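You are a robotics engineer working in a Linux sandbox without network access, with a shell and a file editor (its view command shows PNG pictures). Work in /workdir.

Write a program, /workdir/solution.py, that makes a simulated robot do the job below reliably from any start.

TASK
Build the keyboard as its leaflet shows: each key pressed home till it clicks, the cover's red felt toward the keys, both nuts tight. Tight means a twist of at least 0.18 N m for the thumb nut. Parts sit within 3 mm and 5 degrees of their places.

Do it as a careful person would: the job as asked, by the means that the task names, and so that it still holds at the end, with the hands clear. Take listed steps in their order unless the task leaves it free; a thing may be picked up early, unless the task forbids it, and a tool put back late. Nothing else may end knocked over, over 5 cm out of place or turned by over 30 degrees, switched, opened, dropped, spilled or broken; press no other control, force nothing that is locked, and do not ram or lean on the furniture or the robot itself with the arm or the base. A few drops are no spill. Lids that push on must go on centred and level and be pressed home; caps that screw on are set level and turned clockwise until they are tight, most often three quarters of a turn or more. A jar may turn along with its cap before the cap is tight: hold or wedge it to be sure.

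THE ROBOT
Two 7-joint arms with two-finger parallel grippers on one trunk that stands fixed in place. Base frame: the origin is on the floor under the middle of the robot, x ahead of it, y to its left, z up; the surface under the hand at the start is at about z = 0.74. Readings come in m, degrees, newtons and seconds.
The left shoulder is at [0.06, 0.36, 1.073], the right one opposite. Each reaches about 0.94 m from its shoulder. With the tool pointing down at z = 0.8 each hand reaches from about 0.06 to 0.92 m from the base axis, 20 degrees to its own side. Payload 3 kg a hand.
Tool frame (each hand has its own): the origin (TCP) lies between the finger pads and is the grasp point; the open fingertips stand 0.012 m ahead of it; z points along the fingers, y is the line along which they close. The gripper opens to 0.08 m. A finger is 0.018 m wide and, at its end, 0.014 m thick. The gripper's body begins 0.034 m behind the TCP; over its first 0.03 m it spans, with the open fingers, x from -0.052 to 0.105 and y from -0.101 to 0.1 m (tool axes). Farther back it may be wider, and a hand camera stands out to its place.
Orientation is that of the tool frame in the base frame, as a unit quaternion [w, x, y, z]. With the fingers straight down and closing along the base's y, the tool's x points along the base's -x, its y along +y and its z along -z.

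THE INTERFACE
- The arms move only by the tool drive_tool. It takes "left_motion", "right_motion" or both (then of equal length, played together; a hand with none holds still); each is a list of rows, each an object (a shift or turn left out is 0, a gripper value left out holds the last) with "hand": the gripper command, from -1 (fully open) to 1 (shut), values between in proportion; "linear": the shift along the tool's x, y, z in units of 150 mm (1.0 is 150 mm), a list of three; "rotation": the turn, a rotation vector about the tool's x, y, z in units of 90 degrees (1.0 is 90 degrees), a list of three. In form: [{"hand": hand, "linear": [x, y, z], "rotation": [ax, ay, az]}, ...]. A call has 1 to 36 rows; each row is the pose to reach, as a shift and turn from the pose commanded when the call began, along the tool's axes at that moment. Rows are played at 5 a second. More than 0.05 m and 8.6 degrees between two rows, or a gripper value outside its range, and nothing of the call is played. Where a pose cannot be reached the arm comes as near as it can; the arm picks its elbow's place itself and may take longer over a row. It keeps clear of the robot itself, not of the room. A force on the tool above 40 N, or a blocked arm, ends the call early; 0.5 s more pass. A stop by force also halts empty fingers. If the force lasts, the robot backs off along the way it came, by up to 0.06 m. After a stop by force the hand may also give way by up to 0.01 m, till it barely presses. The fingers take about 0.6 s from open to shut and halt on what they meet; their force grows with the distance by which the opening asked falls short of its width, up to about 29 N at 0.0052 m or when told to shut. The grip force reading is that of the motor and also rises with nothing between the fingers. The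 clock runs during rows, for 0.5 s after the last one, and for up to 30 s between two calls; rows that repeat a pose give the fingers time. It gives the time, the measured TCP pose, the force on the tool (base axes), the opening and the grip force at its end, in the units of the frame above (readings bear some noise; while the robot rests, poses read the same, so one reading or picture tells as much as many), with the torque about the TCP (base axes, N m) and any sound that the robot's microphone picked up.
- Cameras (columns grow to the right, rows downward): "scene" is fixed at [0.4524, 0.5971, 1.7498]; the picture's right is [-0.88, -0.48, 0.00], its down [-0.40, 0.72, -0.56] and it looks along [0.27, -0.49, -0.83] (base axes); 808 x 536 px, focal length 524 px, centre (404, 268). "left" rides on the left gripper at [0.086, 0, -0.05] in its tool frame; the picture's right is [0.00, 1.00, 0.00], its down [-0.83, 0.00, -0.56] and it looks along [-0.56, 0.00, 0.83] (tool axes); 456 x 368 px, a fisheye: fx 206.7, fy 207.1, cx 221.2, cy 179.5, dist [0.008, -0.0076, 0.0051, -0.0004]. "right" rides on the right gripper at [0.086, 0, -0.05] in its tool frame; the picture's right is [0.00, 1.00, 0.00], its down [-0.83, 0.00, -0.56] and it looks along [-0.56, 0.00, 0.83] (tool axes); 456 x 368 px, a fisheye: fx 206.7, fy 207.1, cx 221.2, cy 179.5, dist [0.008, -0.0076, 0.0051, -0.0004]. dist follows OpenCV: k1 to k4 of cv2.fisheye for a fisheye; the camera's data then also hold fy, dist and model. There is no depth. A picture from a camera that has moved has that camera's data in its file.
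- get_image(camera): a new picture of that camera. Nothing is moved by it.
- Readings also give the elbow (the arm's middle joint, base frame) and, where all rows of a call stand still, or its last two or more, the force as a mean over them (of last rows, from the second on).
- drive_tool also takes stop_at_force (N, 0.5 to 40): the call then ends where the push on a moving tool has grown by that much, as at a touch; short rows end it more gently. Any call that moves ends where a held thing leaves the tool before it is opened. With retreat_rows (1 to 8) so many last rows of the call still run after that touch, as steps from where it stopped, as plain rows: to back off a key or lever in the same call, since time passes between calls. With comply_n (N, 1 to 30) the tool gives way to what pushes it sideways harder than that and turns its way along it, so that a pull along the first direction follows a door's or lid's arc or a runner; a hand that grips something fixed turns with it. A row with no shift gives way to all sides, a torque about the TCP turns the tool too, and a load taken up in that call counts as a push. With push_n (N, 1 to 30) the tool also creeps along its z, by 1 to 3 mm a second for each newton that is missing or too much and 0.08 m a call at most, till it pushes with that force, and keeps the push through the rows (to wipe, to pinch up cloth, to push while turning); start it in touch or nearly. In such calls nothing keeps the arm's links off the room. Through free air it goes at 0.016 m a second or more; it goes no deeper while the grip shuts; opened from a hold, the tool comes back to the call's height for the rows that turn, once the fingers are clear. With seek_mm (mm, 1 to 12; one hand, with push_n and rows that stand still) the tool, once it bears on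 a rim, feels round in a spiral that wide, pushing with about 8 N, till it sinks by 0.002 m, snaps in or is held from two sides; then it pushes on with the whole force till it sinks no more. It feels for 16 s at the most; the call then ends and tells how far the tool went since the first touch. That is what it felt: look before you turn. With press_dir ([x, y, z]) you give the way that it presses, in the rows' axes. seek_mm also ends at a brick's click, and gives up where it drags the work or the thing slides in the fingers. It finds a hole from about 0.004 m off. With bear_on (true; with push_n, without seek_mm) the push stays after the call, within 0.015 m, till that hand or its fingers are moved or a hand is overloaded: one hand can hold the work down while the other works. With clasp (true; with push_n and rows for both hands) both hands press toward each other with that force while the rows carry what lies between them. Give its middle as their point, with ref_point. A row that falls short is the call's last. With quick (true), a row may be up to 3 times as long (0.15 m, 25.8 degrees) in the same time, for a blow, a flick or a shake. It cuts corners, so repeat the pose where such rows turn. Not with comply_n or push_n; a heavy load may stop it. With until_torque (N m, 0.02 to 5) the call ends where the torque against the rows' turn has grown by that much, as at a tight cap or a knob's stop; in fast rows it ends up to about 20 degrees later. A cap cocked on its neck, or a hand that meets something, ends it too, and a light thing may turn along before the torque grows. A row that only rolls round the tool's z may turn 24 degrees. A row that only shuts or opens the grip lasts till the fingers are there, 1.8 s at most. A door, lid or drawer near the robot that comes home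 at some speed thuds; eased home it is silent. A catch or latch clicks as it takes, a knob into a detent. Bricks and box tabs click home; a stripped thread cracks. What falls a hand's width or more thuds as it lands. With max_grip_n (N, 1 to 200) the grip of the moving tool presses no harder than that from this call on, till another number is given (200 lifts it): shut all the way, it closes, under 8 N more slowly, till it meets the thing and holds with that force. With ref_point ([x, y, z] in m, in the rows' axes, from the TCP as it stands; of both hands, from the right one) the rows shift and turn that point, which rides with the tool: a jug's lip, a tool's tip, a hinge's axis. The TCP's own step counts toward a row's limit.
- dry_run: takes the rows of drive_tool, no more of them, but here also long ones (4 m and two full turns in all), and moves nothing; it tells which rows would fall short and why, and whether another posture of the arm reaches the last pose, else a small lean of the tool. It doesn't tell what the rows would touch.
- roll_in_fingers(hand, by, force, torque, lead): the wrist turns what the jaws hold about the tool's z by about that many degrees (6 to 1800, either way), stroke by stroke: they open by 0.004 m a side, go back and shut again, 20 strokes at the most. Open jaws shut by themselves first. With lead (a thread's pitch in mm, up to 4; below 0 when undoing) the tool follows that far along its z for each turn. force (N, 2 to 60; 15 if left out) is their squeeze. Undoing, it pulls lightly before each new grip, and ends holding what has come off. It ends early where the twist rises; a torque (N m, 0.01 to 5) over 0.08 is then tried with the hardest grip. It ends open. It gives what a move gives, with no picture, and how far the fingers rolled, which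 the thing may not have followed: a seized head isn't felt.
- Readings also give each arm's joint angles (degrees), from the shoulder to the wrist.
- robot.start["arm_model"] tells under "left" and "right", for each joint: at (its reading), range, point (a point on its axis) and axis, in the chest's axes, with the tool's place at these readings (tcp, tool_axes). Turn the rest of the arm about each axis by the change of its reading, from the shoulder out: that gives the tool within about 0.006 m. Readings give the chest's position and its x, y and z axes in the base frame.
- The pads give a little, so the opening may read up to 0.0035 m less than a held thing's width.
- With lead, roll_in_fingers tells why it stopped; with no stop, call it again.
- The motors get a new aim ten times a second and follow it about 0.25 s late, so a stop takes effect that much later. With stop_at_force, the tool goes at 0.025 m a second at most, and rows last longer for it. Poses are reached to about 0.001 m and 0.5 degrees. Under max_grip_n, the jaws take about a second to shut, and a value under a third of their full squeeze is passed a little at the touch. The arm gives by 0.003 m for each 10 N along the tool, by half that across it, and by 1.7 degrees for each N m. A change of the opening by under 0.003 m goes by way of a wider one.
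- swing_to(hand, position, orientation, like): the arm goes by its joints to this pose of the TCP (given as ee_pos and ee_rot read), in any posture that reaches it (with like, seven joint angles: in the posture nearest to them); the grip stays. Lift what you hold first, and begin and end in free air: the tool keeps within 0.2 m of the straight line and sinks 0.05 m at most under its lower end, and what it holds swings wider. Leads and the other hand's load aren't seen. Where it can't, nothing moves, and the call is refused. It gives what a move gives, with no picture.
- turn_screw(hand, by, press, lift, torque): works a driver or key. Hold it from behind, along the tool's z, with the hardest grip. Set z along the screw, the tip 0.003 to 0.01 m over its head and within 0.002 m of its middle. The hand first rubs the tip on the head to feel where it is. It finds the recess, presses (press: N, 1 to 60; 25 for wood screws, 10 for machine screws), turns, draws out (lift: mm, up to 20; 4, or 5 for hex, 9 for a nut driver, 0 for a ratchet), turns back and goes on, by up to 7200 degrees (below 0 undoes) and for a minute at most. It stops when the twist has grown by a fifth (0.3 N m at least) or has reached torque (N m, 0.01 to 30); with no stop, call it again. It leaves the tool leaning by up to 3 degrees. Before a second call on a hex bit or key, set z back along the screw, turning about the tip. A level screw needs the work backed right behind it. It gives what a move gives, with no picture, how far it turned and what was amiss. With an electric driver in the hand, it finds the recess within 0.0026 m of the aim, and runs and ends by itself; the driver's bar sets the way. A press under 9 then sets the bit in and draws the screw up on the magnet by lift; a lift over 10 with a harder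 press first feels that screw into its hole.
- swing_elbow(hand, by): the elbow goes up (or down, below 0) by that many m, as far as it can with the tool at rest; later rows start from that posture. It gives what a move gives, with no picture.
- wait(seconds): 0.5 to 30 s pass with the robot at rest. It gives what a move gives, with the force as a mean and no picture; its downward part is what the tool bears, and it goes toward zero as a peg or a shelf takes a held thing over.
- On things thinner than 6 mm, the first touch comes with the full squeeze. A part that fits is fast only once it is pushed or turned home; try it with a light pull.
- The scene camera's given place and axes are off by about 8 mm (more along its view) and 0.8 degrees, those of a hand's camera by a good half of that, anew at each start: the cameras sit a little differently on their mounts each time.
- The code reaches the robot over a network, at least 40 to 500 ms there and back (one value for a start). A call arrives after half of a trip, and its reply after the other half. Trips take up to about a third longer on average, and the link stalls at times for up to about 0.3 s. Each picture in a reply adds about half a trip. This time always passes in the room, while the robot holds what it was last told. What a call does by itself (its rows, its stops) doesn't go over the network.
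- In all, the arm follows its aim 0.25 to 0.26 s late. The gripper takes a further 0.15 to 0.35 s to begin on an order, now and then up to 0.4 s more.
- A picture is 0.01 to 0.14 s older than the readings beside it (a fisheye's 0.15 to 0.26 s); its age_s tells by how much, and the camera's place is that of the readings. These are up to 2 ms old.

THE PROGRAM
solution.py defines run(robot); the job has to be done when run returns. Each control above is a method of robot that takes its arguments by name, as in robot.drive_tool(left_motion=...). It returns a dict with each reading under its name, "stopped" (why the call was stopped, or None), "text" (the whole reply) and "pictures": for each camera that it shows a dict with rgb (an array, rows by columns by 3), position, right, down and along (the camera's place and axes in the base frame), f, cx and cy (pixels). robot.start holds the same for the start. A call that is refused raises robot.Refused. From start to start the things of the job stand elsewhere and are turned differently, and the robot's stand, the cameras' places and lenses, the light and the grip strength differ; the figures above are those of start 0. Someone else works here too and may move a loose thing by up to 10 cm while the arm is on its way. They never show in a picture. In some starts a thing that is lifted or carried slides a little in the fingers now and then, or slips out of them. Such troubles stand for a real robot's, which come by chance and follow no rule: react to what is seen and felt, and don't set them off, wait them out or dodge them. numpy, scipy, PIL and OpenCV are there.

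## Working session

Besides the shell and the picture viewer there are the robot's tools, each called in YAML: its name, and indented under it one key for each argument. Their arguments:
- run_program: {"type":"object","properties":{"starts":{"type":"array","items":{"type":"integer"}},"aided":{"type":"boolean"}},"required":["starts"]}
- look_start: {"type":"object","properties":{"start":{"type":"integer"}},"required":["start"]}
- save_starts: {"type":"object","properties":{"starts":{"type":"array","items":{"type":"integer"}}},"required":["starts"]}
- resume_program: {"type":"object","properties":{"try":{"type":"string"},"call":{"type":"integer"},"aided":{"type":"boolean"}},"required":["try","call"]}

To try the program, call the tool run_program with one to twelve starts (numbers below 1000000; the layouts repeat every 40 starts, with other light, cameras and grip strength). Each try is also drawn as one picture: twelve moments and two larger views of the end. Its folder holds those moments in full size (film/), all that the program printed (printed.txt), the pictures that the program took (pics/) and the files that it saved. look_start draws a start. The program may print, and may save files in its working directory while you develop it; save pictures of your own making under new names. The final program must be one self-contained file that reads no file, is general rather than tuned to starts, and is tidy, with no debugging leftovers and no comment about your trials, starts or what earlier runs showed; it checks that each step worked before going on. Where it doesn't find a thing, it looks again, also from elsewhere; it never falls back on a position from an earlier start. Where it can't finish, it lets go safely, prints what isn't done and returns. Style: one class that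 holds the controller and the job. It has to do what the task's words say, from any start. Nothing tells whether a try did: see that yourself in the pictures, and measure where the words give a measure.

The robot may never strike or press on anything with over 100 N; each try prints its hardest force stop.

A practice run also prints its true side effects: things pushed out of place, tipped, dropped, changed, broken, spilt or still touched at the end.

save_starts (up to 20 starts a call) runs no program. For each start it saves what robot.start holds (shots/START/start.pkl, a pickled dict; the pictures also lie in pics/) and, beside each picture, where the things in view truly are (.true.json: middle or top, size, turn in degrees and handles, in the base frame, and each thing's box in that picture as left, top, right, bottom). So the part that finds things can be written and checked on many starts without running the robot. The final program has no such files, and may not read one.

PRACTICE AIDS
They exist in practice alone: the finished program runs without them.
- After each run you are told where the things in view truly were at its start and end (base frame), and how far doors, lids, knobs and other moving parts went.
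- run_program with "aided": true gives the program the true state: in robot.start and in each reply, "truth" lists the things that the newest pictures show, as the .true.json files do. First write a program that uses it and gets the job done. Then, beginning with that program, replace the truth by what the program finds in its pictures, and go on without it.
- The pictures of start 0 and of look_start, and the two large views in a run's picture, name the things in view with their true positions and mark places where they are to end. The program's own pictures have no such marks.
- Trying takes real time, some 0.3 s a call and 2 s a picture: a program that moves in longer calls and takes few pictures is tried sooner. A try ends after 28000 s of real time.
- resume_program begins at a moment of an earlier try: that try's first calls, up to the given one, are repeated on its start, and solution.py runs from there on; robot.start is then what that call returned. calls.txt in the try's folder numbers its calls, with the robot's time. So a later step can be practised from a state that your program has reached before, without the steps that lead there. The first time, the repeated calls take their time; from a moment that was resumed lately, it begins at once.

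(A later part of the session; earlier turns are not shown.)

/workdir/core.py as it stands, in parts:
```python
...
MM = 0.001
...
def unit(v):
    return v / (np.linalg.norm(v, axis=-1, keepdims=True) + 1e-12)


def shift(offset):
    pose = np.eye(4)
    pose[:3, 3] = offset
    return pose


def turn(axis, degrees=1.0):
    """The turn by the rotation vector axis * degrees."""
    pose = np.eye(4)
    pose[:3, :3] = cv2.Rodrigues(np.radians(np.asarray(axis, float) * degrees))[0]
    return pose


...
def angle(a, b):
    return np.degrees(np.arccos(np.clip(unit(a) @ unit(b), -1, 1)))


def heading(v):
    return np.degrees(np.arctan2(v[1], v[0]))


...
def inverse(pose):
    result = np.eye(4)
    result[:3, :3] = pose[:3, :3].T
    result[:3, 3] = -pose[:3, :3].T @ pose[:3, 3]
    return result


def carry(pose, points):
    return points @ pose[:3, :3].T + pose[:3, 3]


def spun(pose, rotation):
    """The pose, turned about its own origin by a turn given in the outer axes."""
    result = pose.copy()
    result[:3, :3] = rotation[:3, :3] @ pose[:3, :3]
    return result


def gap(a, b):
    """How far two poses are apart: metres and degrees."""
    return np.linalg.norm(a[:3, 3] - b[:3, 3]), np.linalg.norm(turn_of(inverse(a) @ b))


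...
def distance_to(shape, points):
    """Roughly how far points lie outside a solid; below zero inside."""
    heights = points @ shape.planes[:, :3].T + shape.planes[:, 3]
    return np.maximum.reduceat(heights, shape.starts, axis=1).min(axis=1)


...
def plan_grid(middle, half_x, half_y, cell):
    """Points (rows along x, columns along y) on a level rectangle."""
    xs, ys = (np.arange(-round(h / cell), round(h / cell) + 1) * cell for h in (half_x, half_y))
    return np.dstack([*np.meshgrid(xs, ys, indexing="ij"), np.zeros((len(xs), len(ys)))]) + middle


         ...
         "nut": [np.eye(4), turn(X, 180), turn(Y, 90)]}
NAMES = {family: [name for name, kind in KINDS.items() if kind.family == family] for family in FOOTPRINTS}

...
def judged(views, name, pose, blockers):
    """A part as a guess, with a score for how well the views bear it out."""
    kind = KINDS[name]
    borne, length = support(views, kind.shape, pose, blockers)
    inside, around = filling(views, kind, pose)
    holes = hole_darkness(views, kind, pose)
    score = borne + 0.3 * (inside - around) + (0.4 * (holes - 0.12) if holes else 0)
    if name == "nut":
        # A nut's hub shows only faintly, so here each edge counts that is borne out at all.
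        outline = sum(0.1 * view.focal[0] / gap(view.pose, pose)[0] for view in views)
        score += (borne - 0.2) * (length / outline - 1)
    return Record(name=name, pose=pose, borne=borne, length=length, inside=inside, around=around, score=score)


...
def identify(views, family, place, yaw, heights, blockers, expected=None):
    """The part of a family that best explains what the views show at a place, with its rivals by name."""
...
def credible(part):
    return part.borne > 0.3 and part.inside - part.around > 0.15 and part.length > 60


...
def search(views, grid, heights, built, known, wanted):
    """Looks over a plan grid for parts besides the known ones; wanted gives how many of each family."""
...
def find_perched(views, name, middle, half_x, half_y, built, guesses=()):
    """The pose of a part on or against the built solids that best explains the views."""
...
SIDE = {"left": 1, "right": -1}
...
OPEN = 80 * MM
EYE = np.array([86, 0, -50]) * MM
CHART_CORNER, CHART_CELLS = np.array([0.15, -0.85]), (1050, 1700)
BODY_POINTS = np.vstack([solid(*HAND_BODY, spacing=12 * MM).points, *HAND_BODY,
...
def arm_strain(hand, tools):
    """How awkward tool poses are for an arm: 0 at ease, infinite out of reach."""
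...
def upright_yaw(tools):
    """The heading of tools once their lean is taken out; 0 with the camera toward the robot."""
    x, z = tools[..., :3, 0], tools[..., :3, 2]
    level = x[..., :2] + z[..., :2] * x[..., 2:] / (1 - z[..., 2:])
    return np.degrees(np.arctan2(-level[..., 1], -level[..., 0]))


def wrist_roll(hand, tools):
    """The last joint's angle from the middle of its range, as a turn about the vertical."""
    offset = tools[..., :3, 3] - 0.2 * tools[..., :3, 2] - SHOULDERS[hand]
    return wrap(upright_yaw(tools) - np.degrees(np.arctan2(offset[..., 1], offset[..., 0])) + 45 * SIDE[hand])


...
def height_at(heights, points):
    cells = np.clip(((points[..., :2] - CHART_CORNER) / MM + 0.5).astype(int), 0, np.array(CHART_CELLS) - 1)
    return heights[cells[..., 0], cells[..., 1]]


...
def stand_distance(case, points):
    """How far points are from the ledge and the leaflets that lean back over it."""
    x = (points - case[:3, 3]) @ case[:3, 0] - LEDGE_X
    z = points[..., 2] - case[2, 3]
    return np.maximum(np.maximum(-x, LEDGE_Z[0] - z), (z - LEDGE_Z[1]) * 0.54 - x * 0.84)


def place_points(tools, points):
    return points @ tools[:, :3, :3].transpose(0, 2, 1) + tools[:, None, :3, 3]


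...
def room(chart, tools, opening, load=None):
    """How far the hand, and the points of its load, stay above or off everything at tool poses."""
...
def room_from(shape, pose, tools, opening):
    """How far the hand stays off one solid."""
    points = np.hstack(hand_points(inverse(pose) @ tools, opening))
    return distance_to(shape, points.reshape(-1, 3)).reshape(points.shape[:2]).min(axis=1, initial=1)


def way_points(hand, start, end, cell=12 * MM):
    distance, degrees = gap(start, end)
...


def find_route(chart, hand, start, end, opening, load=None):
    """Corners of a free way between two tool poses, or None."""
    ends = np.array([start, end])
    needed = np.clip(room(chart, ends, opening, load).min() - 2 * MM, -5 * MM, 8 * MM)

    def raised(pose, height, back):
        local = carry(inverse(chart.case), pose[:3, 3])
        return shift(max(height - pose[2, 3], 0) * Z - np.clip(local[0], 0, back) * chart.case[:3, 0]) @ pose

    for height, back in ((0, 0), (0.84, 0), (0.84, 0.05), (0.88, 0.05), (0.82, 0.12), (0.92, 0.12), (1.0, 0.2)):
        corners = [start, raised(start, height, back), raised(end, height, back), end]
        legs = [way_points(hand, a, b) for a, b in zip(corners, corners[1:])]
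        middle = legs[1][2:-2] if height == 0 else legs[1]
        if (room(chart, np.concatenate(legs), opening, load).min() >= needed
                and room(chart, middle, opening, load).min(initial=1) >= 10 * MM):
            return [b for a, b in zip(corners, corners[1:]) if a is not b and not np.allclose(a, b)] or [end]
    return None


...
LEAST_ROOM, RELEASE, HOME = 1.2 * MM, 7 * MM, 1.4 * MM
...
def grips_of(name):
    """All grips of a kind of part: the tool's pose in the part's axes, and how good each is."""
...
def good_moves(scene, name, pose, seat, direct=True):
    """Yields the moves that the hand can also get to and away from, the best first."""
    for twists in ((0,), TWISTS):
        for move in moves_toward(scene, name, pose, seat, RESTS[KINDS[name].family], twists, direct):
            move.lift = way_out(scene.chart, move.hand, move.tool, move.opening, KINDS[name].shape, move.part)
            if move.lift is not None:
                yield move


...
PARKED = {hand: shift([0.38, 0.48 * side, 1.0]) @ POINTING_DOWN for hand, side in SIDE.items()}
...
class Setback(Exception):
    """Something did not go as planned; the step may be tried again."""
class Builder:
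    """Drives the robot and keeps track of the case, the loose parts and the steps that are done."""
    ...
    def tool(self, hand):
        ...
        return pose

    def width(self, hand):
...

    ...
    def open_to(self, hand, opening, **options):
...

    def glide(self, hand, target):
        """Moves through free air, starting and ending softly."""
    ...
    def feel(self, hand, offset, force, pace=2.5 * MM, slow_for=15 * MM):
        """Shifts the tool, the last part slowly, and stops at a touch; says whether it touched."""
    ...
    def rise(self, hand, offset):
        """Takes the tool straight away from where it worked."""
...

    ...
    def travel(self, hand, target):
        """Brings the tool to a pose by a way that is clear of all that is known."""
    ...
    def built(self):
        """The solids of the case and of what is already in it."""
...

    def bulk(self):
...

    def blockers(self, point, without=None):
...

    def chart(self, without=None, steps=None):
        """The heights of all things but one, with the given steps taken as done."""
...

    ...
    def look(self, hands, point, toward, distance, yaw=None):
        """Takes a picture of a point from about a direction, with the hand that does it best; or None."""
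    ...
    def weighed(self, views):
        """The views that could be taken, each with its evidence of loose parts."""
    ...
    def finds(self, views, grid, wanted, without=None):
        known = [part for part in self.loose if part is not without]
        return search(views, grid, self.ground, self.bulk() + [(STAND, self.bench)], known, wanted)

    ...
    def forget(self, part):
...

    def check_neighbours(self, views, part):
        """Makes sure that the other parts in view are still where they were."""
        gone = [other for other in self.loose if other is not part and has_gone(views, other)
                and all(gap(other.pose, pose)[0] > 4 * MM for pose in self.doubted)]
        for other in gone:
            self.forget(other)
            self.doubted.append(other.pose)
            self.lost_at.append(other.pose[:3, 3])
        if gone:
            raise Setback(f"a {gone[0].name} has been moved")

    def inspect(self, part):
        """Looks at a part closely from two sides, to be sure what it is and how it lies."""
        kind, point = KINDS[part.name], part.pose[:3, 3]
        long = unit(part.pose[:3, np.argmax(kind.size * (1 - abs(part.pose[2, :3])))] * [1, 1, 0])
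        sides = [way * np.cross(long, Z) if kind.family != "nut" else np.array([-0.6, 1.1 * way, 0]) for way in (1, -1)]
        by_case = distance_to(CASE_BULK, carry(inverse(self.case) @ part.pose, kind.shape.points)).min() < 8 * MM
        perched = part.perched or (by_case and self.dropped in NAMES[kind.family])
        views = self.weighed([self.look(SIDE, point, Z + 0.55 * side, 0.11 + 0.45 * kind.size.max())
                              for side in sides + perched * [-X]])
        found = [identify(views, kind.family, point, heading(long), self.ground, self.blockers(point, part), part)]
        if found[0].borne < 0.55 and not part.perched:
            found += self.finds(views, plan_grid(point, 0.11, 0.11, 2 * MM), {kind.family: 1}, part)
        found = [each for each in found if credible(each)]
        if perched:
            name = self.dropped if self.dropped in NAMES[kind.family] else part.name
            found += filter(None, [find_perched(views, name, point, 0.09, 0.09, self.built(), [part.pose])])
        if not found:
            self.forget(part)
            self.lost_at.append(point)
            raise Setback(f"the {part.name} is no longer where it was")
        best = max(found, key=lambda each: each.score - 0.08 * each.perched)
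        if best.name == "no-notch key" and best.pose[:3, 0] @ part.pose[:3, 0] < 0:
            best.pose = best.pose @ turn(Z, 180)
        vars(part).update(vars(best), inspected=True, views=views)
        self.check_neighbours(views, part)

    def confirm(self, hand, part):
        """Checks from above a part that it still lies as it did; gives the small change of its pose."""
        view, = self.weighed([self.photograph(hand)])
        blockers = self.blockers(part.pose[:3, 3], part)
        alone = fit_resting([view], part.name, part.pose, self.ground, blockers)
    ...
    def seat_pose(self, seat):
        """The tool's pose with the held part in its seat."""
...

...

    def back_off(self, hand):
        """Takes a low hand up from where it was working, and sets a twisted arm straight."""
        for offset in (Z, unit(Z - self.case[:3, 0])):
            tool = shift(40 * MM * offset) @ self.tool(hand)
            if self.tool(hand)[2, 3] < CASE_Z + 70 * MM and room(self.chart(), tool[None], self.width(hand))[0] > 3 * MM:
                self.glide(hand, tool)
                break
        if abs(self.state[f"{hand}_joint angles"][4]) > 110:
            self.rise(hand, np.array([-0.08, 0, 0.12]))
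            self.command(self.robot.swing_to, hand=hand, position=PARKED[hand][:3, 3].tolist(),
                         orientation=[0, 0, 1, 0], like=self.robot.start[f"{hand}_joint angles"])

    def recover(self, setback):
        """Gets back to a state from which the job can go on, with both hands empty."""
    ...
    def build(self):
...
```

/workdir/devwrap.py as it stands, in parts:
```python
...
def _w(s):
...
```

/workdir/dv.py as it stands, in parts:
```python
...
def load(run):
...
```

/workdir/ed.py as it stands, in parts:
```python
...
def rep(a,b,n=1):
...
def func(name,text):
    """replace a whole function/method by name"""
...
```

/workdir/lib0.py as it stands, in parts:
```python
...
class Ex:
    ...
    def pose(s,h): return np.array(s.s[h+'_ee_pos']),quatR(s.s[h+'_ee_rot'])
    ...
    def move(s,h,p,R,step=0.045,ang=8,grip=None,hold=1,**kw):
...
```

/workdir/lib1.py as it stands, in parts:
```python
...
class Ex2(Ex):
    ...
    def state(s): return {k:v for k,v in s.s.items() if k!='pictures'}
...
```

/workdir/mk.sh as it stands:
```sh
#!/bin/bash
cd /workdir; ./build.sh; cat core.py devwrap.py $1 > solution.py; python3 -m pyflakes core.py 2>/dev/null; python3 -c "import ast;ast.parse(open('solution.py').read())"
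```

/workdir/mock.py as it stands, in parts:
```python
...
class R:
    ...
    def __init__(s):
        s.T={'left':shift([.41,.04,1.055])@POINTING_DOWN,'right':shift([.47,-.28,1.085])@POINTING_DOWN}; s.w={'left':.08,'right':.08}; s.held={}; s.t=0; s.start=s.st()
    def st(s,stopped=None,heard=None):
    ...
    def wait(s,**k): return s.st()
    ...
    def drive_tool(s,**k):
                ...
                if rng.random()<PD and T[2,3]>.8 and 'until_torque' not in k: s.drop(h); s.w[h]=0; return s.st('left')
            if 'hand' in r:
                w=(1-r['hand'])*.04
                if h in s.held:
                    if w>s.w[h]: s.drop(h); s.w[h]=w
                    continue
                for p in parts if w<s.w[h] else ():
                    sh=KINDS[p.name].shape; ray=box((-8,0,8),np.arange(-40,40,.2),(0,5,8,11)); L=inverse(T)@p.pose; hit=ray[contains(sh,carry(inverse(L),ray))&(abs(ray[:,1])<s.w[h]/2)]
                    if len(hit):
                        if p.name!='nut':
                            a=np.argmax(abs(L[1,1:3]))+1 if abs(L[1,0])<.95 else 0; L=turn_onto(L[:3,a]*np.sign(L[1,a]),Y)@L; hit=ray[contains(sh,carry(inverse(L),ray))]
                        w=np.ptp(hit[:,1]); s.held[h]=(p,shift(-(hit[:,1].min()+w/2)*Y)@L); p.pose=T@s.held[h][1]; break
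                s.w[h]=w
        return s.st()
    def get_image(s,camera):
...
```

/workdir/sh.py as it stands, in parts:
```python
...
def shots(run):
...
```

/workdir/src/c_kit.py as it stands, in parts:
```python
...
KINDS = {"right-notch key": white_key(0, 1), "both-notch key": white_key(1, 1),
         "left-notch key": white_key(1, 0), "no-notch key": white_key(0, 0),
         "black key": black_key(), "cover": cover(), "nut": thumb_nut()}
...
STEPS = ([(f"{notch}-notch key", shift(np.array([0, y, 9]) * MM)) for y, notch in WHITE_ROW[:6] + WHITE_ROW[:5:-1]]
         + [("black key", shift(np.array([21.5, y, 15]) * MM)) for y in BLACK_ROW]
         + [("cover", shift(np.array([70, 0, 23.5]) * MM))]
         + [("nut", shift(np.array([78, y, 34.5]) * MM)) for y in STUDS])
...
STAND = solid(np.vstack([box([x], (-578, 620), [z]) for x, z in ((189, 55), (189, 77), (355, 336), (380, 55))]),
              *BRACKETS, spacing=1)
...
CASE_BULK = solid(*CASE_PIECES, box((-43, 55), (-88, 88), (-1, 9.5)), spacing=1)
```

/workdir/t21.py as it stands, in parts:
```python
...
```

View /workdir/v/a.png

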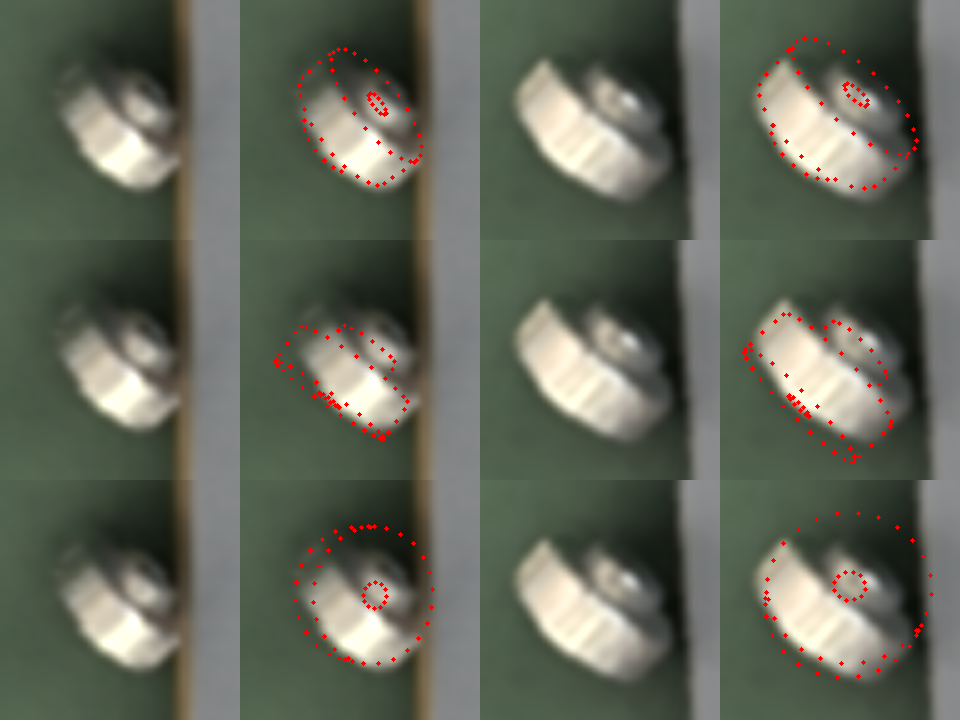

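```bash
cd /workdir && export OMP_NUM_THREADS=1 OPENBLAS_NUM_THREADS=1 && python3 - <<'E'
from ed import *
func('inspect','''
    def inspect(self, part):
        """Looks at a part closely from two sides, or from four if in doubt, to be sure what it is and how it lies."""
        kind, point, views = KINDS[part.name], part.pose[:3, 3], []
        long = unit(part.pose[:3, np.argmax(kind.size * (1 - abs(part.pose[2, :3])))] * [1, 1, 0])
        across = np.cross(long, Z)
        pairs = [(across, -across), (long, -long)] if kind.family != "nut" else [(1.1 * Y - 0.6 * X, -1.1 * Y - 0.6 * X), (-2 * X, X)]
        by_case = distance_to(CASE_BULK, carry(inverse(self.case) @ part.pose, kind.shape.points)).min() < 8 * MM
        perched = part.perched or (by_case and self.dropped in NAMES[kind.family])
        for sides in pairs:
            views += self.weighed([self.look(SIDE, point, Z + 0.55 * side, 0.11 + 0.45 * kind.size.max()) for side in sides])
            found = [identify(views, kind.family, point, heading(long), self.ground, self.blockers(point, part), part)]
            if found[0].borne < 0.55 and not part.perched:
                found += self.finds(views, plan_grid(point, 0.11, 0.11, 2 * MM), {kind.family: 1}, part)
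            found = [each for each in found if credible(each)]
            if not perched and max([each.borne for each in found], default=1) > (0.7 if kind.family == "nut" else 0.5):
                break
        if perched:
            name = self.dropped if self.dropped in NAMES[kind.family] else part.name
            found += filter(None, [find_perched(views, name, point, 0.09, 0.09, self.built(), [part.pose])])
        if not found:
            self.forget(part)
            self.lost_at.append(point)
            raise Setback(f"the {part.name} is no longer where it was")
        best = max(found, key=lambda each: each.score - 0.08 * each.perched)
        if best.name == "no-notch key" and best.pose[:3, 0] @ part.pose[:3, 0] < 0:
            best.pose = best.pose @ turn(Z, 180)
        vars(part).update(vars(best), inspected=True, views=views)
        self.check_neighbours(views, part)
''')
rep("score += (borne - 0.2) * (length / outline - 1)","score += (borne - 0.35) * (length / outline - 1)")
E
./mk.sh; (timeout 1500 python3 mock.py 5 0.002 > o1.txt 2>&1 &) ; python3 t29.py; cat t30.py | head -20
```

```text
4 [-1.   0.6  0.5] 180 180 b 0.72 in 0.94 ar 0.04 sc 1.27
28 [ 0.6  0.3 -0.5] 58 59 b 0.74 in 0.56 ar 0.04 sc 0.72
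13 [ 0.2 -1.7  0.6] 83 90 b 0.69 in 0.91 ar 0.08 sc 0.70
2 [-1.6 -0.1  0.4] 0 0 b 0.84 in 1.00 ar 0.27 sc 1.19
18 [0.3 1.1 0.4] 0 0 b 0.85 in 1.00 ar 0.22 sc 1.22
18 [0.1 1.3 0.5] 0 0 b 0.89 in 0.95 ar 0.00 sc 1.29
35 [-1.  -0.2  0.4] 0 0 b 0.82 in 0.99 ar 0.22 sc 1.17
import core
from dv import *
cal=pickle.load(open('cal.pkl','rb')); LAY=pickle.load(open('layouts.pkl','rb')); D=[]
for n in (4,28,13,2,18,35):
    S,_=load(f'005_start{n}'); C,M=cal[n]; T=LAY[n][1]; H=draw_heights([(BOARD,C)])
    for t in T:
        c=np.array(t['centre']); W=[mk(s,M) for s in S if not isinstance(s[4],str) and np.linalg.norm(np.array(s[4][1]['centre'])-c)<.003]
        if 'nut' in t['name'] and W:
            for v in W: weigh_evidence(v,C,[(CASE_BULK,C)])
            D.append((n,W,c,t['tilt'],H))
for R,th,hr in ((12.7,8,6.5),(12.7,9,6.5),(12.7,10,6.5),(13,9,6.5),(12.4,9,6.5),(12.7,9,5.5),(12.7,9,7.5)):
    sh=solid(drum(0,0,R,(6.5-th,6.5)),drum(0,0,hr,(-6.5,6.6-th),sides=16),prints=[ring(0,0,z,2.5) for z in (6.5,-6.5)]); sh.mirrors=True; KINDS['nut'].shape=sh; out=[]
    for n,W,c,tilt,H in D:
        if tilt%180==0:
            g=[judged(W,'nut',fit_resting(W,'nut',settle(KINDS['nut'],shift(c)@turn(X,a),H),H,[],True),[]) for a in (tilt,180-tilt)]; out.append('%d %.2f/%.2f'%(n,g[0].score,g[1].score))
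        elif th==9 and hr==6.5 and R==12.7 or th!=9:
            g=max(leaning_nuts(W,c,H,[]),key=lambda g:g.score); out.append('%d %.2f t%.0f h%.0f'%(n,g.score,angle(g.pose[:3,2],Z),heading(g.pose[:3,2])))
    print(R,th,hr,out)
```

```bash
cd /workdir && export OMP_NUM_THREADS=1 OPENBLAS_NUM_THREADS=1 && cat x2.py | cut -c1-200 | head -30; grep -h "inspect = " runs/01[56]*/log.txt | grep -oE "<[a-z-]+ ?(key)? |b 0\.[0-9]+" | paste - - | sed 's/.*-notch key/white/' | sort | awk '{printf "%s %s; ",$1,$NF}'; echo; cat o1.txt; tail -2 mock/5/log.txt | cut -c1-200; ls runs | tail -3
```

```text
def DEV(b):
    b.find_case(); b.survey(); name,seat=STEPS[7]
    part=b.next_part(name); t=min([t for t in _truth[0] if t['name']=='white piano key'],key=lambda t:np.linalg.norm(t['centre']-part.pose[:3,3]))
    if abs(wrap(heading(part.pose[:3,0])-t['yaw']-90))<90: part.pose=part.pose@turn(Z,180)
    global alike_poses
    ap=alike_poses; alike_poses=lambda n,p:[p] if n=='no-notch key' else ap(n,p)
    if b.carry_on(part,b.case@seat): b.install(name,seat); b.seated.append((name,seat))
    b.do_step(*STEPS[13])
    sw=b.swing
    def swing(hand,axis,degrees,pace,lead=0,**o):
        if o.get('until_torque')==TIGHT:
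            for k in range(40):
                sw(hand,axis,-1.5,2); b.state=b.robot.wait(seconds=.5); _w(f"TQ {upright_yaw(b.tool(hand)):.1f} {b.state[hand+'_moment']} {b.state[hand+'_wrist_force']}")
                if abs(b.state[hand+'_moment'][2])>.3: return True
            return False
        return sw(hand,axis,degrees,pace,lead,**o)
    b.swing=swing; b.do_step(*STEPS[14]); b.swing=sw; b.do_step(*STEPS[15])
    h=min(SIDE,key=lambda h:b.tool(h)[2,3]); b.feel(h,-45*MM*Z,4); b.open_to(h,0); b.swing=swing; swing(h,(b.case@STEPS[15][1])[:3,3],0,0,until_torque=TIGHT); b.open_to(h,.035); b.rise(h,.05*Z)
<black 0.32; <black 0.33; <black 0.44; <black 0.46; <black 0.47; <black 0.47; <black 0.47; <black 0.48; <black 0.51; <black 0.51; <black 0.51; <black 0.51; <black 0.53; <black 0.53; <black 0.54; <black 0.54; <black 0.54; <black 0.54; <black 0.54; <black 0.55; <black 0.56; <black 0.56; <black 0.57; <black 0.57; <black 0.57; <black 0.57; <black 0.57; <black 0.57; <black 0.57; <black 0.58; <black 0.58; <black 0.59; <black 0.60; <black 0.62; <cover 0.57; <cover 0.72; <nut 0.56; <nut 0.68; <nut 0.72; <nut 0.74; <nut 0.78; white 0.48; white 0.50; white 0.67; white 0.70; white 0.76; white 0.77; white 0.77; white 0.77; white 0.78; white 0.78; white 0.78; white 0.78; white 0.79; white 0.79; white 0.79; white 0.80; white 0.80; white 0.81; white 0.81; white 0.82; white 0.83; white 0.83; white 0.84; white 0.85; 
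   77.4 #98   . l 3 ['stop_at_force'] [802.7 267.  775.4] yaw -3 lean 16 F [0, 0, 0] M 0 w 80.0 j5 0  
   78.9 #99   . l 5 ['quick'] [802.7 267.  830.4] yaw -3 lean 16 F [0, 0, 0] M 0 w 80.0 j5 0  
015_start3
015_start5
016_start3
```

```bash
cd /workdir && export OMP_NUM_THREADS=1 OPENBLAS_NUM_THREADS=1 && python3 - <<'E'
from ed import *
rep('''> (0.7 if kind.family == "nut" else 0.5):''','''> SURE[kind.family]:''')
rep('''NAMES = {family:''','''SURE = {"cover": 0.5, "white": 0.6, "black": 0.42, "nut": 0.7}    # share of the edges that a true fit bears out
NAMES = {family:''')
rep('''        return search(views, grid, self.ground, self.bulk() + [(STAND, self.bench)], known, wanted)''',
'''        found = search(views, grid, self.ground, self.bulk() + [(STAND, self.bench)], known, wanted)
        return [part for part in found if part.borne > 0.8 * SURE[KINDS[part.name].family]
                or all(gap(part.pose, pose)[0] > 10 * MM for pose in self.doubted)]''')
rep('''            found = [each for each in found if credible(each)]
''','''            found = [each for each in found if credible(each) and each.borne > 0.6 * SURE[kind.family]]
''')
rep('''            self.forget(part)
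            self.lost_at.append(point)
            raise Setback(f"the {part.name} is no longer''','''            self.lose(part)
            raise Setback(f"the {part.name} is no longer''')
rep('''        for other in gone:
            self.forget(other)
            self.doubted.append(other.pose)
            self.lost_at.append(other.pose[:3, 3])
''','''        for other in gone:
            self.lose(other)
''')
rep('''    def check_neighbours(''','''    def lose(self, part):
        """Gives up a part's place as wrong; it is to be looked for again."""
        self.forget(part)
        self.doubted.append(part.pose)
        self.lost_at.append(part.pose[:3, 3])

    def check_neighbours(''')
import pickle
LAY=pickle.load(open('layouts.pkl','rb'))
open('xl.py','w').write("_COV="+repr({n:[t['centre'][:2] for t in LAY[n][1] if 'cover' in t['name']][0] for n in range(40)})+'''
def _layout():
    c=[t['centre'][:2] for t in _truth[0] if 'cover' in t['name']][0]
    return min(_COV,key=lambda n:np.linalg.norm(np.subtract(_COV[n],c)))
''')
print([(n,LAY[n][0]['centre'] if isinstance(LAY[n][0],dict) else np.round(LAY[n][0][:3,3],2)) for n in (1,3,5,8,9,11,12,14)])
E
cat > x3.py <<'E'
def _inject(b,steps,seed):
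    rng=np.random.default_rng(seed); li=b.lower_in; todo=list(steps)
    def lower_in(seat):
        if len(b.seated) in todo:
            todo.remove(len(b.seated)); h=b.held.hand; k=.4 if b.held.name=='cover' else 1
            b.travel(h,shift([rng.uniform(-.03,.015),rng.uniform(-.04,.04)*k,rng.uniform(.035,.055)])@spun(b.seat_pose(seat),turn(Z,rng.uniform(-25,25)*k)))
            _w('INJECT'); b.robot.drive_tool(**{h+'_motion':[{'hand':1-2*(b.held.width+.006)/OPEN}]*3}); b.open_to(h,0)
        return li(seat)
    b.lower_in=lower_in
def _nuts(b):
    STEPS[:]=STEPS[13:]; sw=b.swing
    def yaw(h,axis):
        b.robot.get_image(camera=h); t=min([t for t in _truth[0] if 'nut' in t['name']],key=lambda t:np.linalg.norm(t['centre']-axis)); return f"{t['yaw']} {t['centre']}"
    def swing(h,axis,degrees,pace,lead=0,**o):
        r=sw(h,axis,degrees,pace,lead,**o)
        if pace==3: _w(f"TQ {o} {r} tool {upright_yaw(b.tool(h)):.1f} M {b.state[h+'_moment']} nut {yaw(h,axis)}")
        return r
    b.swing=swing; sd=b.screw_down
    def screw_down(seat,travel):
        h=b.held.hand; r=sd(seat,travel); axis=(b.case@seat)[:3,3]
        b.feel(h,-30*MM*Z,4); b.open_to(h,0)
        if len(b.seated)==1:
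            for tq in (.3,.4,.5,.7):
                swing(h,axis,-25,3,until_torque=tq); b.state=b.robot.wait(seconds=1); _w(f"TQ rest {b.state[h+'_moment']}")
                b.open_to(h,.035); sw(h,axis,15,5); b.open_to(h,0)
        else:
            b.open_to(h,.035); _w('TQ before '+yaw(h,axis))
            if angle(b.tool(h)[:3,2],-Z)<3:
                q=b.robot.roll_in_fingers(hand=h,by=90,force=15,torque=.25,lead=1.0); _w('TQ roll '+q['text'][:400].replace('\n',' ')+yaw(h,axis))
        b.open_to(h,.035); b.rise(h,.03*Z); return r
    b.screw_down=screw_down
def DEV(b):
    _truth[0]=b.robot.start['truth']; n=_layout(); _w(f'LAYOUT {n}'); cmd=b.command
    def command(*a,**k):
        if _n[0]>2600: raise RuntimeError('too long')
        return cmd(*a,**k)
    b.command=command
    if n==1: _nuts(b)
    if n==8: _inject(b,[1,4,8,11,13,15],1)
    if n==9: _inject(b,[0,3,6,9,12,14],2)
    if n==11: _inject(b,[2,5,7,10,13,14],3)
    b.build()
E
cat xl.py x3.py > x.py; sleep 420; cat o1.txt | tail; tail -1 mock/5/log.txt | cut -c1-200; grep -c do_step mock/5/log.txt
```

```text
Setback: no pose to look from
Setback: no pose to look from
Setback: no pose to look from
Setback: no pose to look from
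Setback: no pose to look from
Setback: no pose to look from
Setback: no pose to look from
Setback: no pose to look from
Setback: no pose to look from
Stopped: gave up on the right-notch key. Not done: right-notch key, both-notch key, both-notch key, no-notch key, left-notch key, black key, black key, black key, black key, black key, cover, nut, nut.
  357.3 #363 END rss 273 cpu 283 seated 3
5Traceback (most recent call last):
  File "<stdin>", line 37, in <module>
NameError: name 'np' is not defined
```

```bash
cd /workdir && cat o1.txt | uniq -c | head -20; grep -vE "^ *[0-9.]+ #[0-9]+ +(\.|picture|found)" mock/5/log.txt | sed -E 's/ +/ /g' | grep -n -B6 -m2 "no pose to look" | cut -c1-220; ls xl.py
```

```text
      1 Setback: no free way for the left hand
      1 Setback: the left arm was stopped on its way
     18 Setback: no pose to look from
      1 Stopped: gave up on the right-notch key. Not done: right-notch key, both-notch key, both-notch key, no-notch key, left-notch key, black key, black key, black key, black key, black key, cover, nut, nut.
107- 345.4 #354 pick <right-notch key [ 599.7 538.6 800. -110.2 -29.8 -110.3] sc 1.23 b 0.80 in 0.97 ar 0.06 riv bo0.83 le1.03 no0.81> <move left [613.6 543.1 798.3] yaw 30 lean 52 op 32 tw 0 n 2 cost 4.1 -> [616.6 356.9
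108- 351.2 #358 confirm = [-0.7 0.6 0.1 -0. -0. -0.1] 
109- 353.3 #361 SETBACK in pick: the left arm was stopped on its way
110- 353.3 #361 recover the left arm was stopped on its way
111- 353.3 #361 look_for_missing 
112- 353.3 #361 inspect <right-notch key [ 599.7 538.6 800. -110.3 -29.8 -110.3] sc 1.23 b 0.80 in 0.97 ar 0.06 riv bo0.83 le1.03 no0.81>
113: 353.3 #361 SETBACK in inspect: no pose to look from
114: 353.3 #361 recover no pose to look from
xl.py
```

```bash
cd /workdir && sed -E 's/ +/ /g' mock/5/log.txt | grep -v found | awk '{n=substr($2,2)+0} n>=340&&n<=363' | cut -c1-200 | head -50; grep -B12 -m1 "SETBACK in" mock/5/log.txt | sed -E 's/ +/ /g'| cut -c1-200
```

```text
 332.7 #340 picture
 332.7 #340 fit_held 0.91 [ 0.1 -0. -0. -0.1 0.1 0. ]
 334.2 #341 . l 5 ['quick'] [605.9 528. 810.1] yaw -60 lean 59 F [0, 0, 0] M 0 w 17.8 j5 0 
 336.3 #342 . l 12 ['stop_at_force'] [605.9 528. 798.6] yaw -60 lean 59 F [0, 0, 0] M 0 w 17.8 j5 0 STOP force
 337.0 #343 . l 1 [] [605.9 528. 798.6] yaw -60 lean 59 F [0, 0, 0] M 0 w 27.8 j5 0 
 338.5 #344 . l 5 ['quick'] [605.9 528. 853.6] yaw -60 lean 59 F [0, 0, 0] M 0 w 27.8 j5 0 
 338.5 #344 inspect <right-notch key [ 599.7 538.6 800. -110.4 -29.6 -110.4] sc 0.00 b 0.00 in 0.80 ar 0.00 riv >
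 341.2 #346 . l 11 ['quick'] [593.5 540.3 898.2] yaw -15 lean 12 F [0, 0, 0] M 0 w 27.8 j5 0 
 341.9 #347 . l 1 [] [593.5 540.3 898.2] yaw -15 lean 12 F [0, 0, 0] M 0 w 80.0 j5 0 
 341.9 #349 picture
 345.4 #351 . l 15 ['quick'] [605.3 541.9 898.2] yaw -150 lean 12 F [0, 0, 0] M 0 w 80.0 j5 0 
 345.4 #353 picture
 345.4 #353 inspect = None <right-notch key [ 599.7 538.6 800. -110.2 -29.8 -110.3] sc 1.23 b 0.80 in 0.97 ar 0.06 riv bo0.83 le1.03 no0.81> cpu 5
 345.4 #354 choose_move = <move left [613.6 543.1 798.3] yaw 30 lean 52 op 32 tw 0 n 2 cost 4.1 -> [616.6 356.9 775.3] yaw -90 lean 38> 
 345.4 #354 pick <right-notch key [ 599.7 538.6 800. -110.2 -29.8 -110.3] sc 1.23 b 0.80 in 0.97 ar 0.06 riv bo0.83 le1.03 no0.81> <move left [613.6 543.1 798.3] yaw 30 lean 52 op 32 tw 0 n 2 cost 4.1
 348.3 #355 . l 12 ['quick'] [609.4 542.5 875.8] yaw -60 lean 32 F [0, 0, 0] M 0 w 80.0 j5 0 
 351.2 #356 . l 12 ['quick'] [613.6 543.1 853.3] yaw 30 lean 52 F [0, 0, 0] M 0 w 80.0 j5 0 
 351.2 #358 picture
 351.2 #358 confirm = [-0.7 0.6 0.1 -0. -0. -0.1] 
 351.9 #359 . l 1 [] [613.6 543.1 853.3] yaw 30 lean 52 F [0, 0, 0] M 0 w 15.6 j5 0 
 352.6 #360 . l 16 ['stop_at_force'] [613.6 543.1 853.3] yaw 30 lean 52 F [0, 0, 0] M 0 w 15.6 j5 0 STOP force
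 353.3 #361 . l 5 ['quick'] [613.6 543.1 853.3] yaw 30 lean 52 F [0, 0, 0] M 0 w 0.0 j5 0 STOP left
 353.3 #361 SETBACK in pick: the left arm was stopped on its way
 353.3 #361 recover the left arm was stopped on its way
 353.3 #361 look_for_missing 
 353.3 #361 inspect <right-notch key [ 599.7 538.6 800. -110.3 -29.8 -110.3] sc 1.23 b 0.80 in 0.97 ar 0.06 riv bo0.83 le1.03 no0.81>
 353.3 #361 SETBACK in inspect: no pose to look from
 353.3 #361 recover no pose to look from
 353.3 #361 look_for_missing 
 353.3 #361 inspect <right-notch key [ 599.7 538.6 800. -110.3 -29.8 -110.3] sc 1.23 b 0.80 in 0.97 ar 0.06 riv bo0.83 le1.03 no0.81>
 353.3 #361 SETBACK in inspect: no pose to look from
 353.3 #361 recover no pose to look from
 353.3 #361 look_for_missing 
 353.3 #361 inspect <right-notch key [ 599.7 538.6 800. -110.3 -29.8 -110.3] sc 1.23 b 0.80 in 0.97 ar 0.06 riv bo0.83 le1.03 no0.81>
 353.3 #361 SETBACK in inspect: no pose to look from
 353.3 #361 recover no pose to look from
 353.3 #361 look_for_missing 
 353.3 #361 inspect <right-notch key [ 599.7 538.6 800. -110.3 -29.8 -110.3] sc 1.23 b 0.80 in 0.97 ar 0.06 riv bo0.83 le1.03 no0.81>
 353.3 #361 SETBACK in inspect: no pose to look from
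 353.3 #361 recover no pose to look from
 353.3 #361 look_for_missing 
 353.3 #361 inspect <right-notch key [ 599.7 538.6 800. -110.3 -29.8 -110.3] sc 1.23 b 0.80 in 0.97 ar 0.06 riv bo0.83 le1.03 no0.81>
 353.3 #361 SETBACK in inspect: no pose to look from
 353.3 #361 recover no pose to look from
 353.3 #361 look_for_missing 
 353.3 #361 inspect <right-notch key [ 599.7 538.6 800. -110.3 -29.8 -110.3] sc 1.23 b 0.80 in 0.97 ar 0.06 riv bo0.83 le1.03 no0.81>
 353.3 #361 SETBACK in inspect: no pose to look from
 353.3 #361 recover no pose to look from
 353.3 #361 look_for_missing 
 353.3 #361 inspect <right-notch key [ 599.7 538.6 800. -110.3 -29.8 -110.3] sc 1.23 b 0.80 in 0.97 ar 0.06 riv bo0.83 le1.03 no0.81>
 186.7 #200 choose_move = <move left [781.6 285.4 770.4] yaw -33 lean 16 op 80 tw 60 n 2 cost 9.6 -> [468.9 81.7 758.4] yaw -180 lean 16> 
 186.7 #200 pick <right-notch key [783.2 236.6 761. 0. -0. 87. ] sc 1.05 b 0.78 in 0.91 ar 0.00 riv bo0.77 le1.00 no0.87> <move left [781.6 285.4 770.4] yaw -33 lean 16 op 80 tw 60 n 2 cost 9.6 -> [46
 188.6 #201 . l 7 ['quick'] [781.6 285.4 825.4] yaw -33 lean 16 F [0, 0, 0] M 0 w 80.0 j5 0 
 188.6 #203 picture
 188.6 #203 confirm = [ 0. -0.1 0. 0. 0. 0. ] 
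 189.3 #204 . l 1 [] [781.6 285.4 825.4] yaw -33 lean 16 F [0, 0, 0] M 0 w 80.0 j5 0 
 193.0 #205 . l 16 ['stop_at_force'] [781.6 285.4 770.4] yaw -33 lean 16 F [0, 0, 0] M 0 w 80.0 j5 0 
 193.7 #206 . l 1 ['max_grip_n'] [781.6 285.4 770.4] yaw -33 lean 16 F [0, 0, 0] M 0 w 15.6 j5 0 
 195.2 #207 . l 5 ['quick'] [781.6 285.4 825.4] yaw -33 lean 16 F [0, 0, 0] M 0 w 15.6 j5 0 
 195.2 #209 picture
 195.2 #209 fit_held 0.79 [ 0.7 0. -1.6 -0. -1.6 0. ]
 195.2 #209 set_down [419.8 78.6 749. 0. 0. 0. ] [419.8 78.6 749. 0. 0. 0. ]
 195.2 #209 SETBACK in set_down: no free way for the left hand
```

```bash
cd /workdir && export OMP_NUM_THREADS=1 OPENBLAS_NUM_THREADS=1 && cat sh.py && cat > t32.py <<'E'
from core import *
import pickle
np.set_printoptions(precision=1,suppress=True,linewidth=200)
f=open('mock/5/shots.pkl','rb')
while True:
    s=pickle.load(f)
    if s['n']==209: break
b=Builder.__new__(Builder); b.case=s['case']; b.bench=s['bench']; b.seated=STEPS[:s['seated']]; b.loose=s['loose']; ch=b.chart()
st=s['tool']; H=s['held']; load=carry(H.pose,KINDS[H.name].shape.points); en=shift([.4198,.0786,.749+.03])@inverse(H.pose)
print(b.case[:3,3],room(ch,np.array([st,en]),.0156,load)*1000, wrist_roll('left',st), wrist_roll('left',en))
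for height, back in ((0.84, 0.05), (0.88, 0.05), (0.82, 0.12), (0.92, 0.12), (1.0, 0.2)):
    def raised(pose):
        local = carry(inverse(ch.case), pose[:3, 3]); return shift(max(height - pose[2, 3], 0) * Z - np.clip(local[0], 0, back) * ch.case[:3, 0]) @ pose
    c=[st,raised(st),raised(en),en]; print([round(room(ch,way_points('left',a,d),.0156,load).min()*1000,1) for a,d in zip(c,c[1:])])
E
python3 t32.py
```

```text
import pickle,glob,cv2,numpy as np
from dv import *
def shots(run):
    d=sorted(glob.glob(f'runs/{run}*'))[-1]; f=open(d+'/shots.pkl','rb'); out=[]
    while True:
        try: s=pickle.load(f)
        except EOFError: break
        out.append(s)
    return out
def view_of(s,weigh=False):
    p=dict(s['pic']); p['rgb']=cv2.imdecode(p['rgb'],1)
    v=make_view(p,s['mounts'][s['hand']],s['tool'],s['width']); v.raw=p['rgb']
    if weigh: weigh_evidence(v,s['bench'],[(CASE_BULK,s['case'])]+[(KINDS[n].shape,s['case']@t) for n,t in STEPS[:s['seated']]])
    return v
FAM={'white':'white piano key','black':'black piano key','cover':'hinge cover','nut':'thumb nut'}
def held_truth(s):
    h=s['held']; c=(s['tool']@h.gripped)[:3,3]
    return min([t for t in s['truth'] if t['name']==FAM[KINDS[h.name].family]],key=lambda t:np.linalg.norm(t['centre']-c))
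def holds(run):
    out=[]
    for s in shots(run):
        if s['held'] and 'sight_load' in s['stack']+['sight_load']:
            if 'pick' in s['stack']: out.append([])
            out[-1].append(s)
    return out
[0.7 0.1 0.8] [-4. 30.] 15.743839476785666 -104.05241685152035
[np.float64(-9.8), np.float64(9.3), np.float64(30.0)]
[np.float64(-17.1), np.float64(25.8), np.float64(30.0)]
[np.float64(-4.0), np.float64(12.0), np.float64(30.0)]
[np.float64(-13.6), np.float64(106.2), np.float64(30.0)]
[np.float64(-17.2), np.float64(151.0), np.float64(30.0)]
```

```bash
cd /workdir && export OMP_NUM_THREADS=1 OPENBLAS_NUM_THREADS=1 && python3 - <<'E'
from ed import *
func('way_out','''
def way_out(chart, hand, tool, opening, shape, pose, load=None):
    """The shift that takes the hand well clear of a part and of all else, also with a load; or None."""
    shares = np.array([0.05, 0.1, 0.2, 0.35, 0.5, 0.75, 1])
    for wanted, slant in itertools.product((14 * MM, 5 * MM), (0, 0.2, 0.45, 0.8, 1.3)):
        offset = unit(Z - slant * chart.case[:3, 0]) * 55 * MM
        tools = np.array([shift(offset * share) @ tool for share in shares])
        if ((room(chart, tools, opening) > np.maximum(LEAST_ROOM, wanted * shares ** 2)).all()
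                and arm_strain(hand, tools).max() < np.inf and room_from(shape, pose, tools, opening).min() > 0
                and (load is None or lifts_freely(chart, place_points(np.array([tool, *tools]), load)))):
            return offset
    return None


def lifts_freely(chart, points):
    """Whether a load's points, place by place on their way up, run into nothing."""
    above = (points[..., 2] - height_at(chart.heights, points)).min(axis=1)
    return above.min() > min(above[0], 0) - 3 * MM and stand_distance(chart.case, points[1:]).min() > 4 * MM
''')
rep('''            move.lift = way_out(scene.chart, move.hand, move.tool, move.opening, KINDS[name].shape, move.part)
''','''            load = carry(inverse(grips_of(name).pose[move.index]), KINDS[name].shape.points)
            move.lift = way_out(scene.chart, move.hand, move.tool, move.opening, KINDS[name].shape, move.part, load)
''')
func('find_route','''
def find_route(chart, hand, start, end, opening, load=None):
    """Corners of a free way between two tool poses, or None."""
    def raised(pose, height, back):
        local = carry(inverse(chart.case), pose[:3, 3])
        return shift(max(height - pose[2, 3], 0) * Z - np.clip(local[0], 0, back) * chart.case[:3, 0]) @ pose

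    at_ends = room(chart, np.array([start, end]), opening, load).min() - 2 * MM
    for margin, staged, (height, back) in itertools.product((8 * MM, 3 * MM), (False, True), DETOURS):
        out, down = ([pose, *staged * [raised(pose, 0, back)], raised(pose, height, back)] for pose in (start, end))
        corners = out + down[::-1]
        legs = [way_points(hand, a, b) for a, b in zip(corners, corners[1:])]
        middle = legs[len(legs) // 2][slice(None) if height else slice(2, -2)]
        if (room(chart, middle, opening, load).min(initial=1) >= margin + 2 * MM
                and room(chart, np.concatenate(legs), opening, load).min() >= np.clip(at_ends, -5 * MM, margin)):
            return [b for a, b in zip(corners, corners[1:]) if not np.allclose(a, b)] or [end]
    return None
''')
rep('''CHART_CORNER, CHART_CELLS =''','''DETOURS = ((0, 0), (0.84, 0), (0.84, 0.05), (0.88, 0.05), (0.82, 0.12), (0.92, 0.12), (1.0, 0.2))    # up to, and back by
CHART_CORNER, CHART_CELLS =''')
func('back_off','''
    def back_off(self, hand):
        """Takes a hand away from what it is close to, and sets a twisted arm straight."""
        chart, ways = self.chart(), (Z, unit(Z - self.case[:3, 0]), unit(0.2 * Z - self.case[:3, 0]))
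        tools = np.array([shift(length * MM * way) @ self.tool(hand) for length in (0, 40, 80, 130) for way in ways])
        clear = np.flatnonzero(room(chart, tools, self.width(hand)) > 12 * MM)
        if len(clear) and clear[0]:
            self.glide(hand, tools[clear[0]])
        if abs(self.state[f"{hand}_joint angles"][4]) > 110:
            self.rise(hand, np.array([-0.08, 0, 0.12]))
            self.command(self.robot.swing_to, hand=hand, position=PARKED[hand][:3, 3].tolist(),
                         orientation=[0, 0, 1, 0], like=self.robot.start[f"{hand}_joint angles"])
''')
s=open('mock.py').read()
s=s.replace("if len(hit):","if len(hit) and np.ptp(hit[:,1])>w:")
open('mock.py','w').write(s)
E
./mk.sh x.py; cat t24.py; (timeout 1700 python3 mock.py 5 0.0 > o1.txt 2>&1 &); sed -i 's/return {.pictures.:{camera:pic}}/return {"pictures":{camera:pic},"truth":s.start["truth"]}/; s/s.start=s.st()/s.start=dict(s.st(),truth=LAY[n][1])/' mock.py; grep -n LAY t21.py | head -3
```

```text
from t23 import *
def study(n):
    C,parts=truth_parts(n); out=[]
    for p in parts:
        fam=KINDS[p.name].family; si={'white':2,'black':10,'cover':13,'nut':14}[fam]; t=time.time()
        sc=scene_for(n,p,parts,C,si); m=next(good_moves(sc,p.name,p.pose,C@STEPS[si][1]),None); tag=''
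        loc=inverse(C)@p.pose; desc=f'{fam} xy {np.round(loc[:2,3]*1000)} yaw {heading(loc[:3,0]):.0f} tilt {p.t["tilt"]}'
        if m is None:
            sc=scene_for(n,p,parts,C,0); tag='E'; pose=p.pose
            for k in range(6):
                m=next(good_moves(sc,p.name,pose,C@STEPS[si][1]),None)
                if m: break
                q=best_push(sc,p.name,pose)
                if q is None: break
                tag+=f' P({heading(q.way):.0f},{q.length*1000:.0f},lean {np.degrees(np.arcsin(q.tool[2,0])):.0f},op {q.opening*1000:.0f})'
                pose=q.outcome if q.length<=LONGEST_PUSH+1e-6 else shift(q.way*LONGEST_PUSH)@pose
                pose=settle(KINDS[p.name],pose,sc.chart.heights)
        if m is None: out.append(f'NONE {desc} {tag} {time.time()-t:.0f}s |')
        elif len(tag)>1: out.append(f'[{desc} {tag} {m.carries} tw {m.twist} {time.time()-t:.0f}s]')
        elif m.carries>1 or tag or m.twist: out.append(f'{fam[0]}{m.carries}{tag}{"t" if m.twist else ""}')
    print(n,' '.join(out),flush=True)
for n in map(int,sys.argv[1:]): study(n)
3:    c,T=LAY[n]; C=shift([*(c-[.0142,.0213]),CASE_Z]); G=ground_of(C); HB={m:draw_heights([(solid(box((-161-m,179.5+m),(-368.7-m,411.3+m),(-26,-14)),spacing=1),C)]) for m in (0,-3,3)}; out=[]; rng=np.random.default_rng(n)
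```

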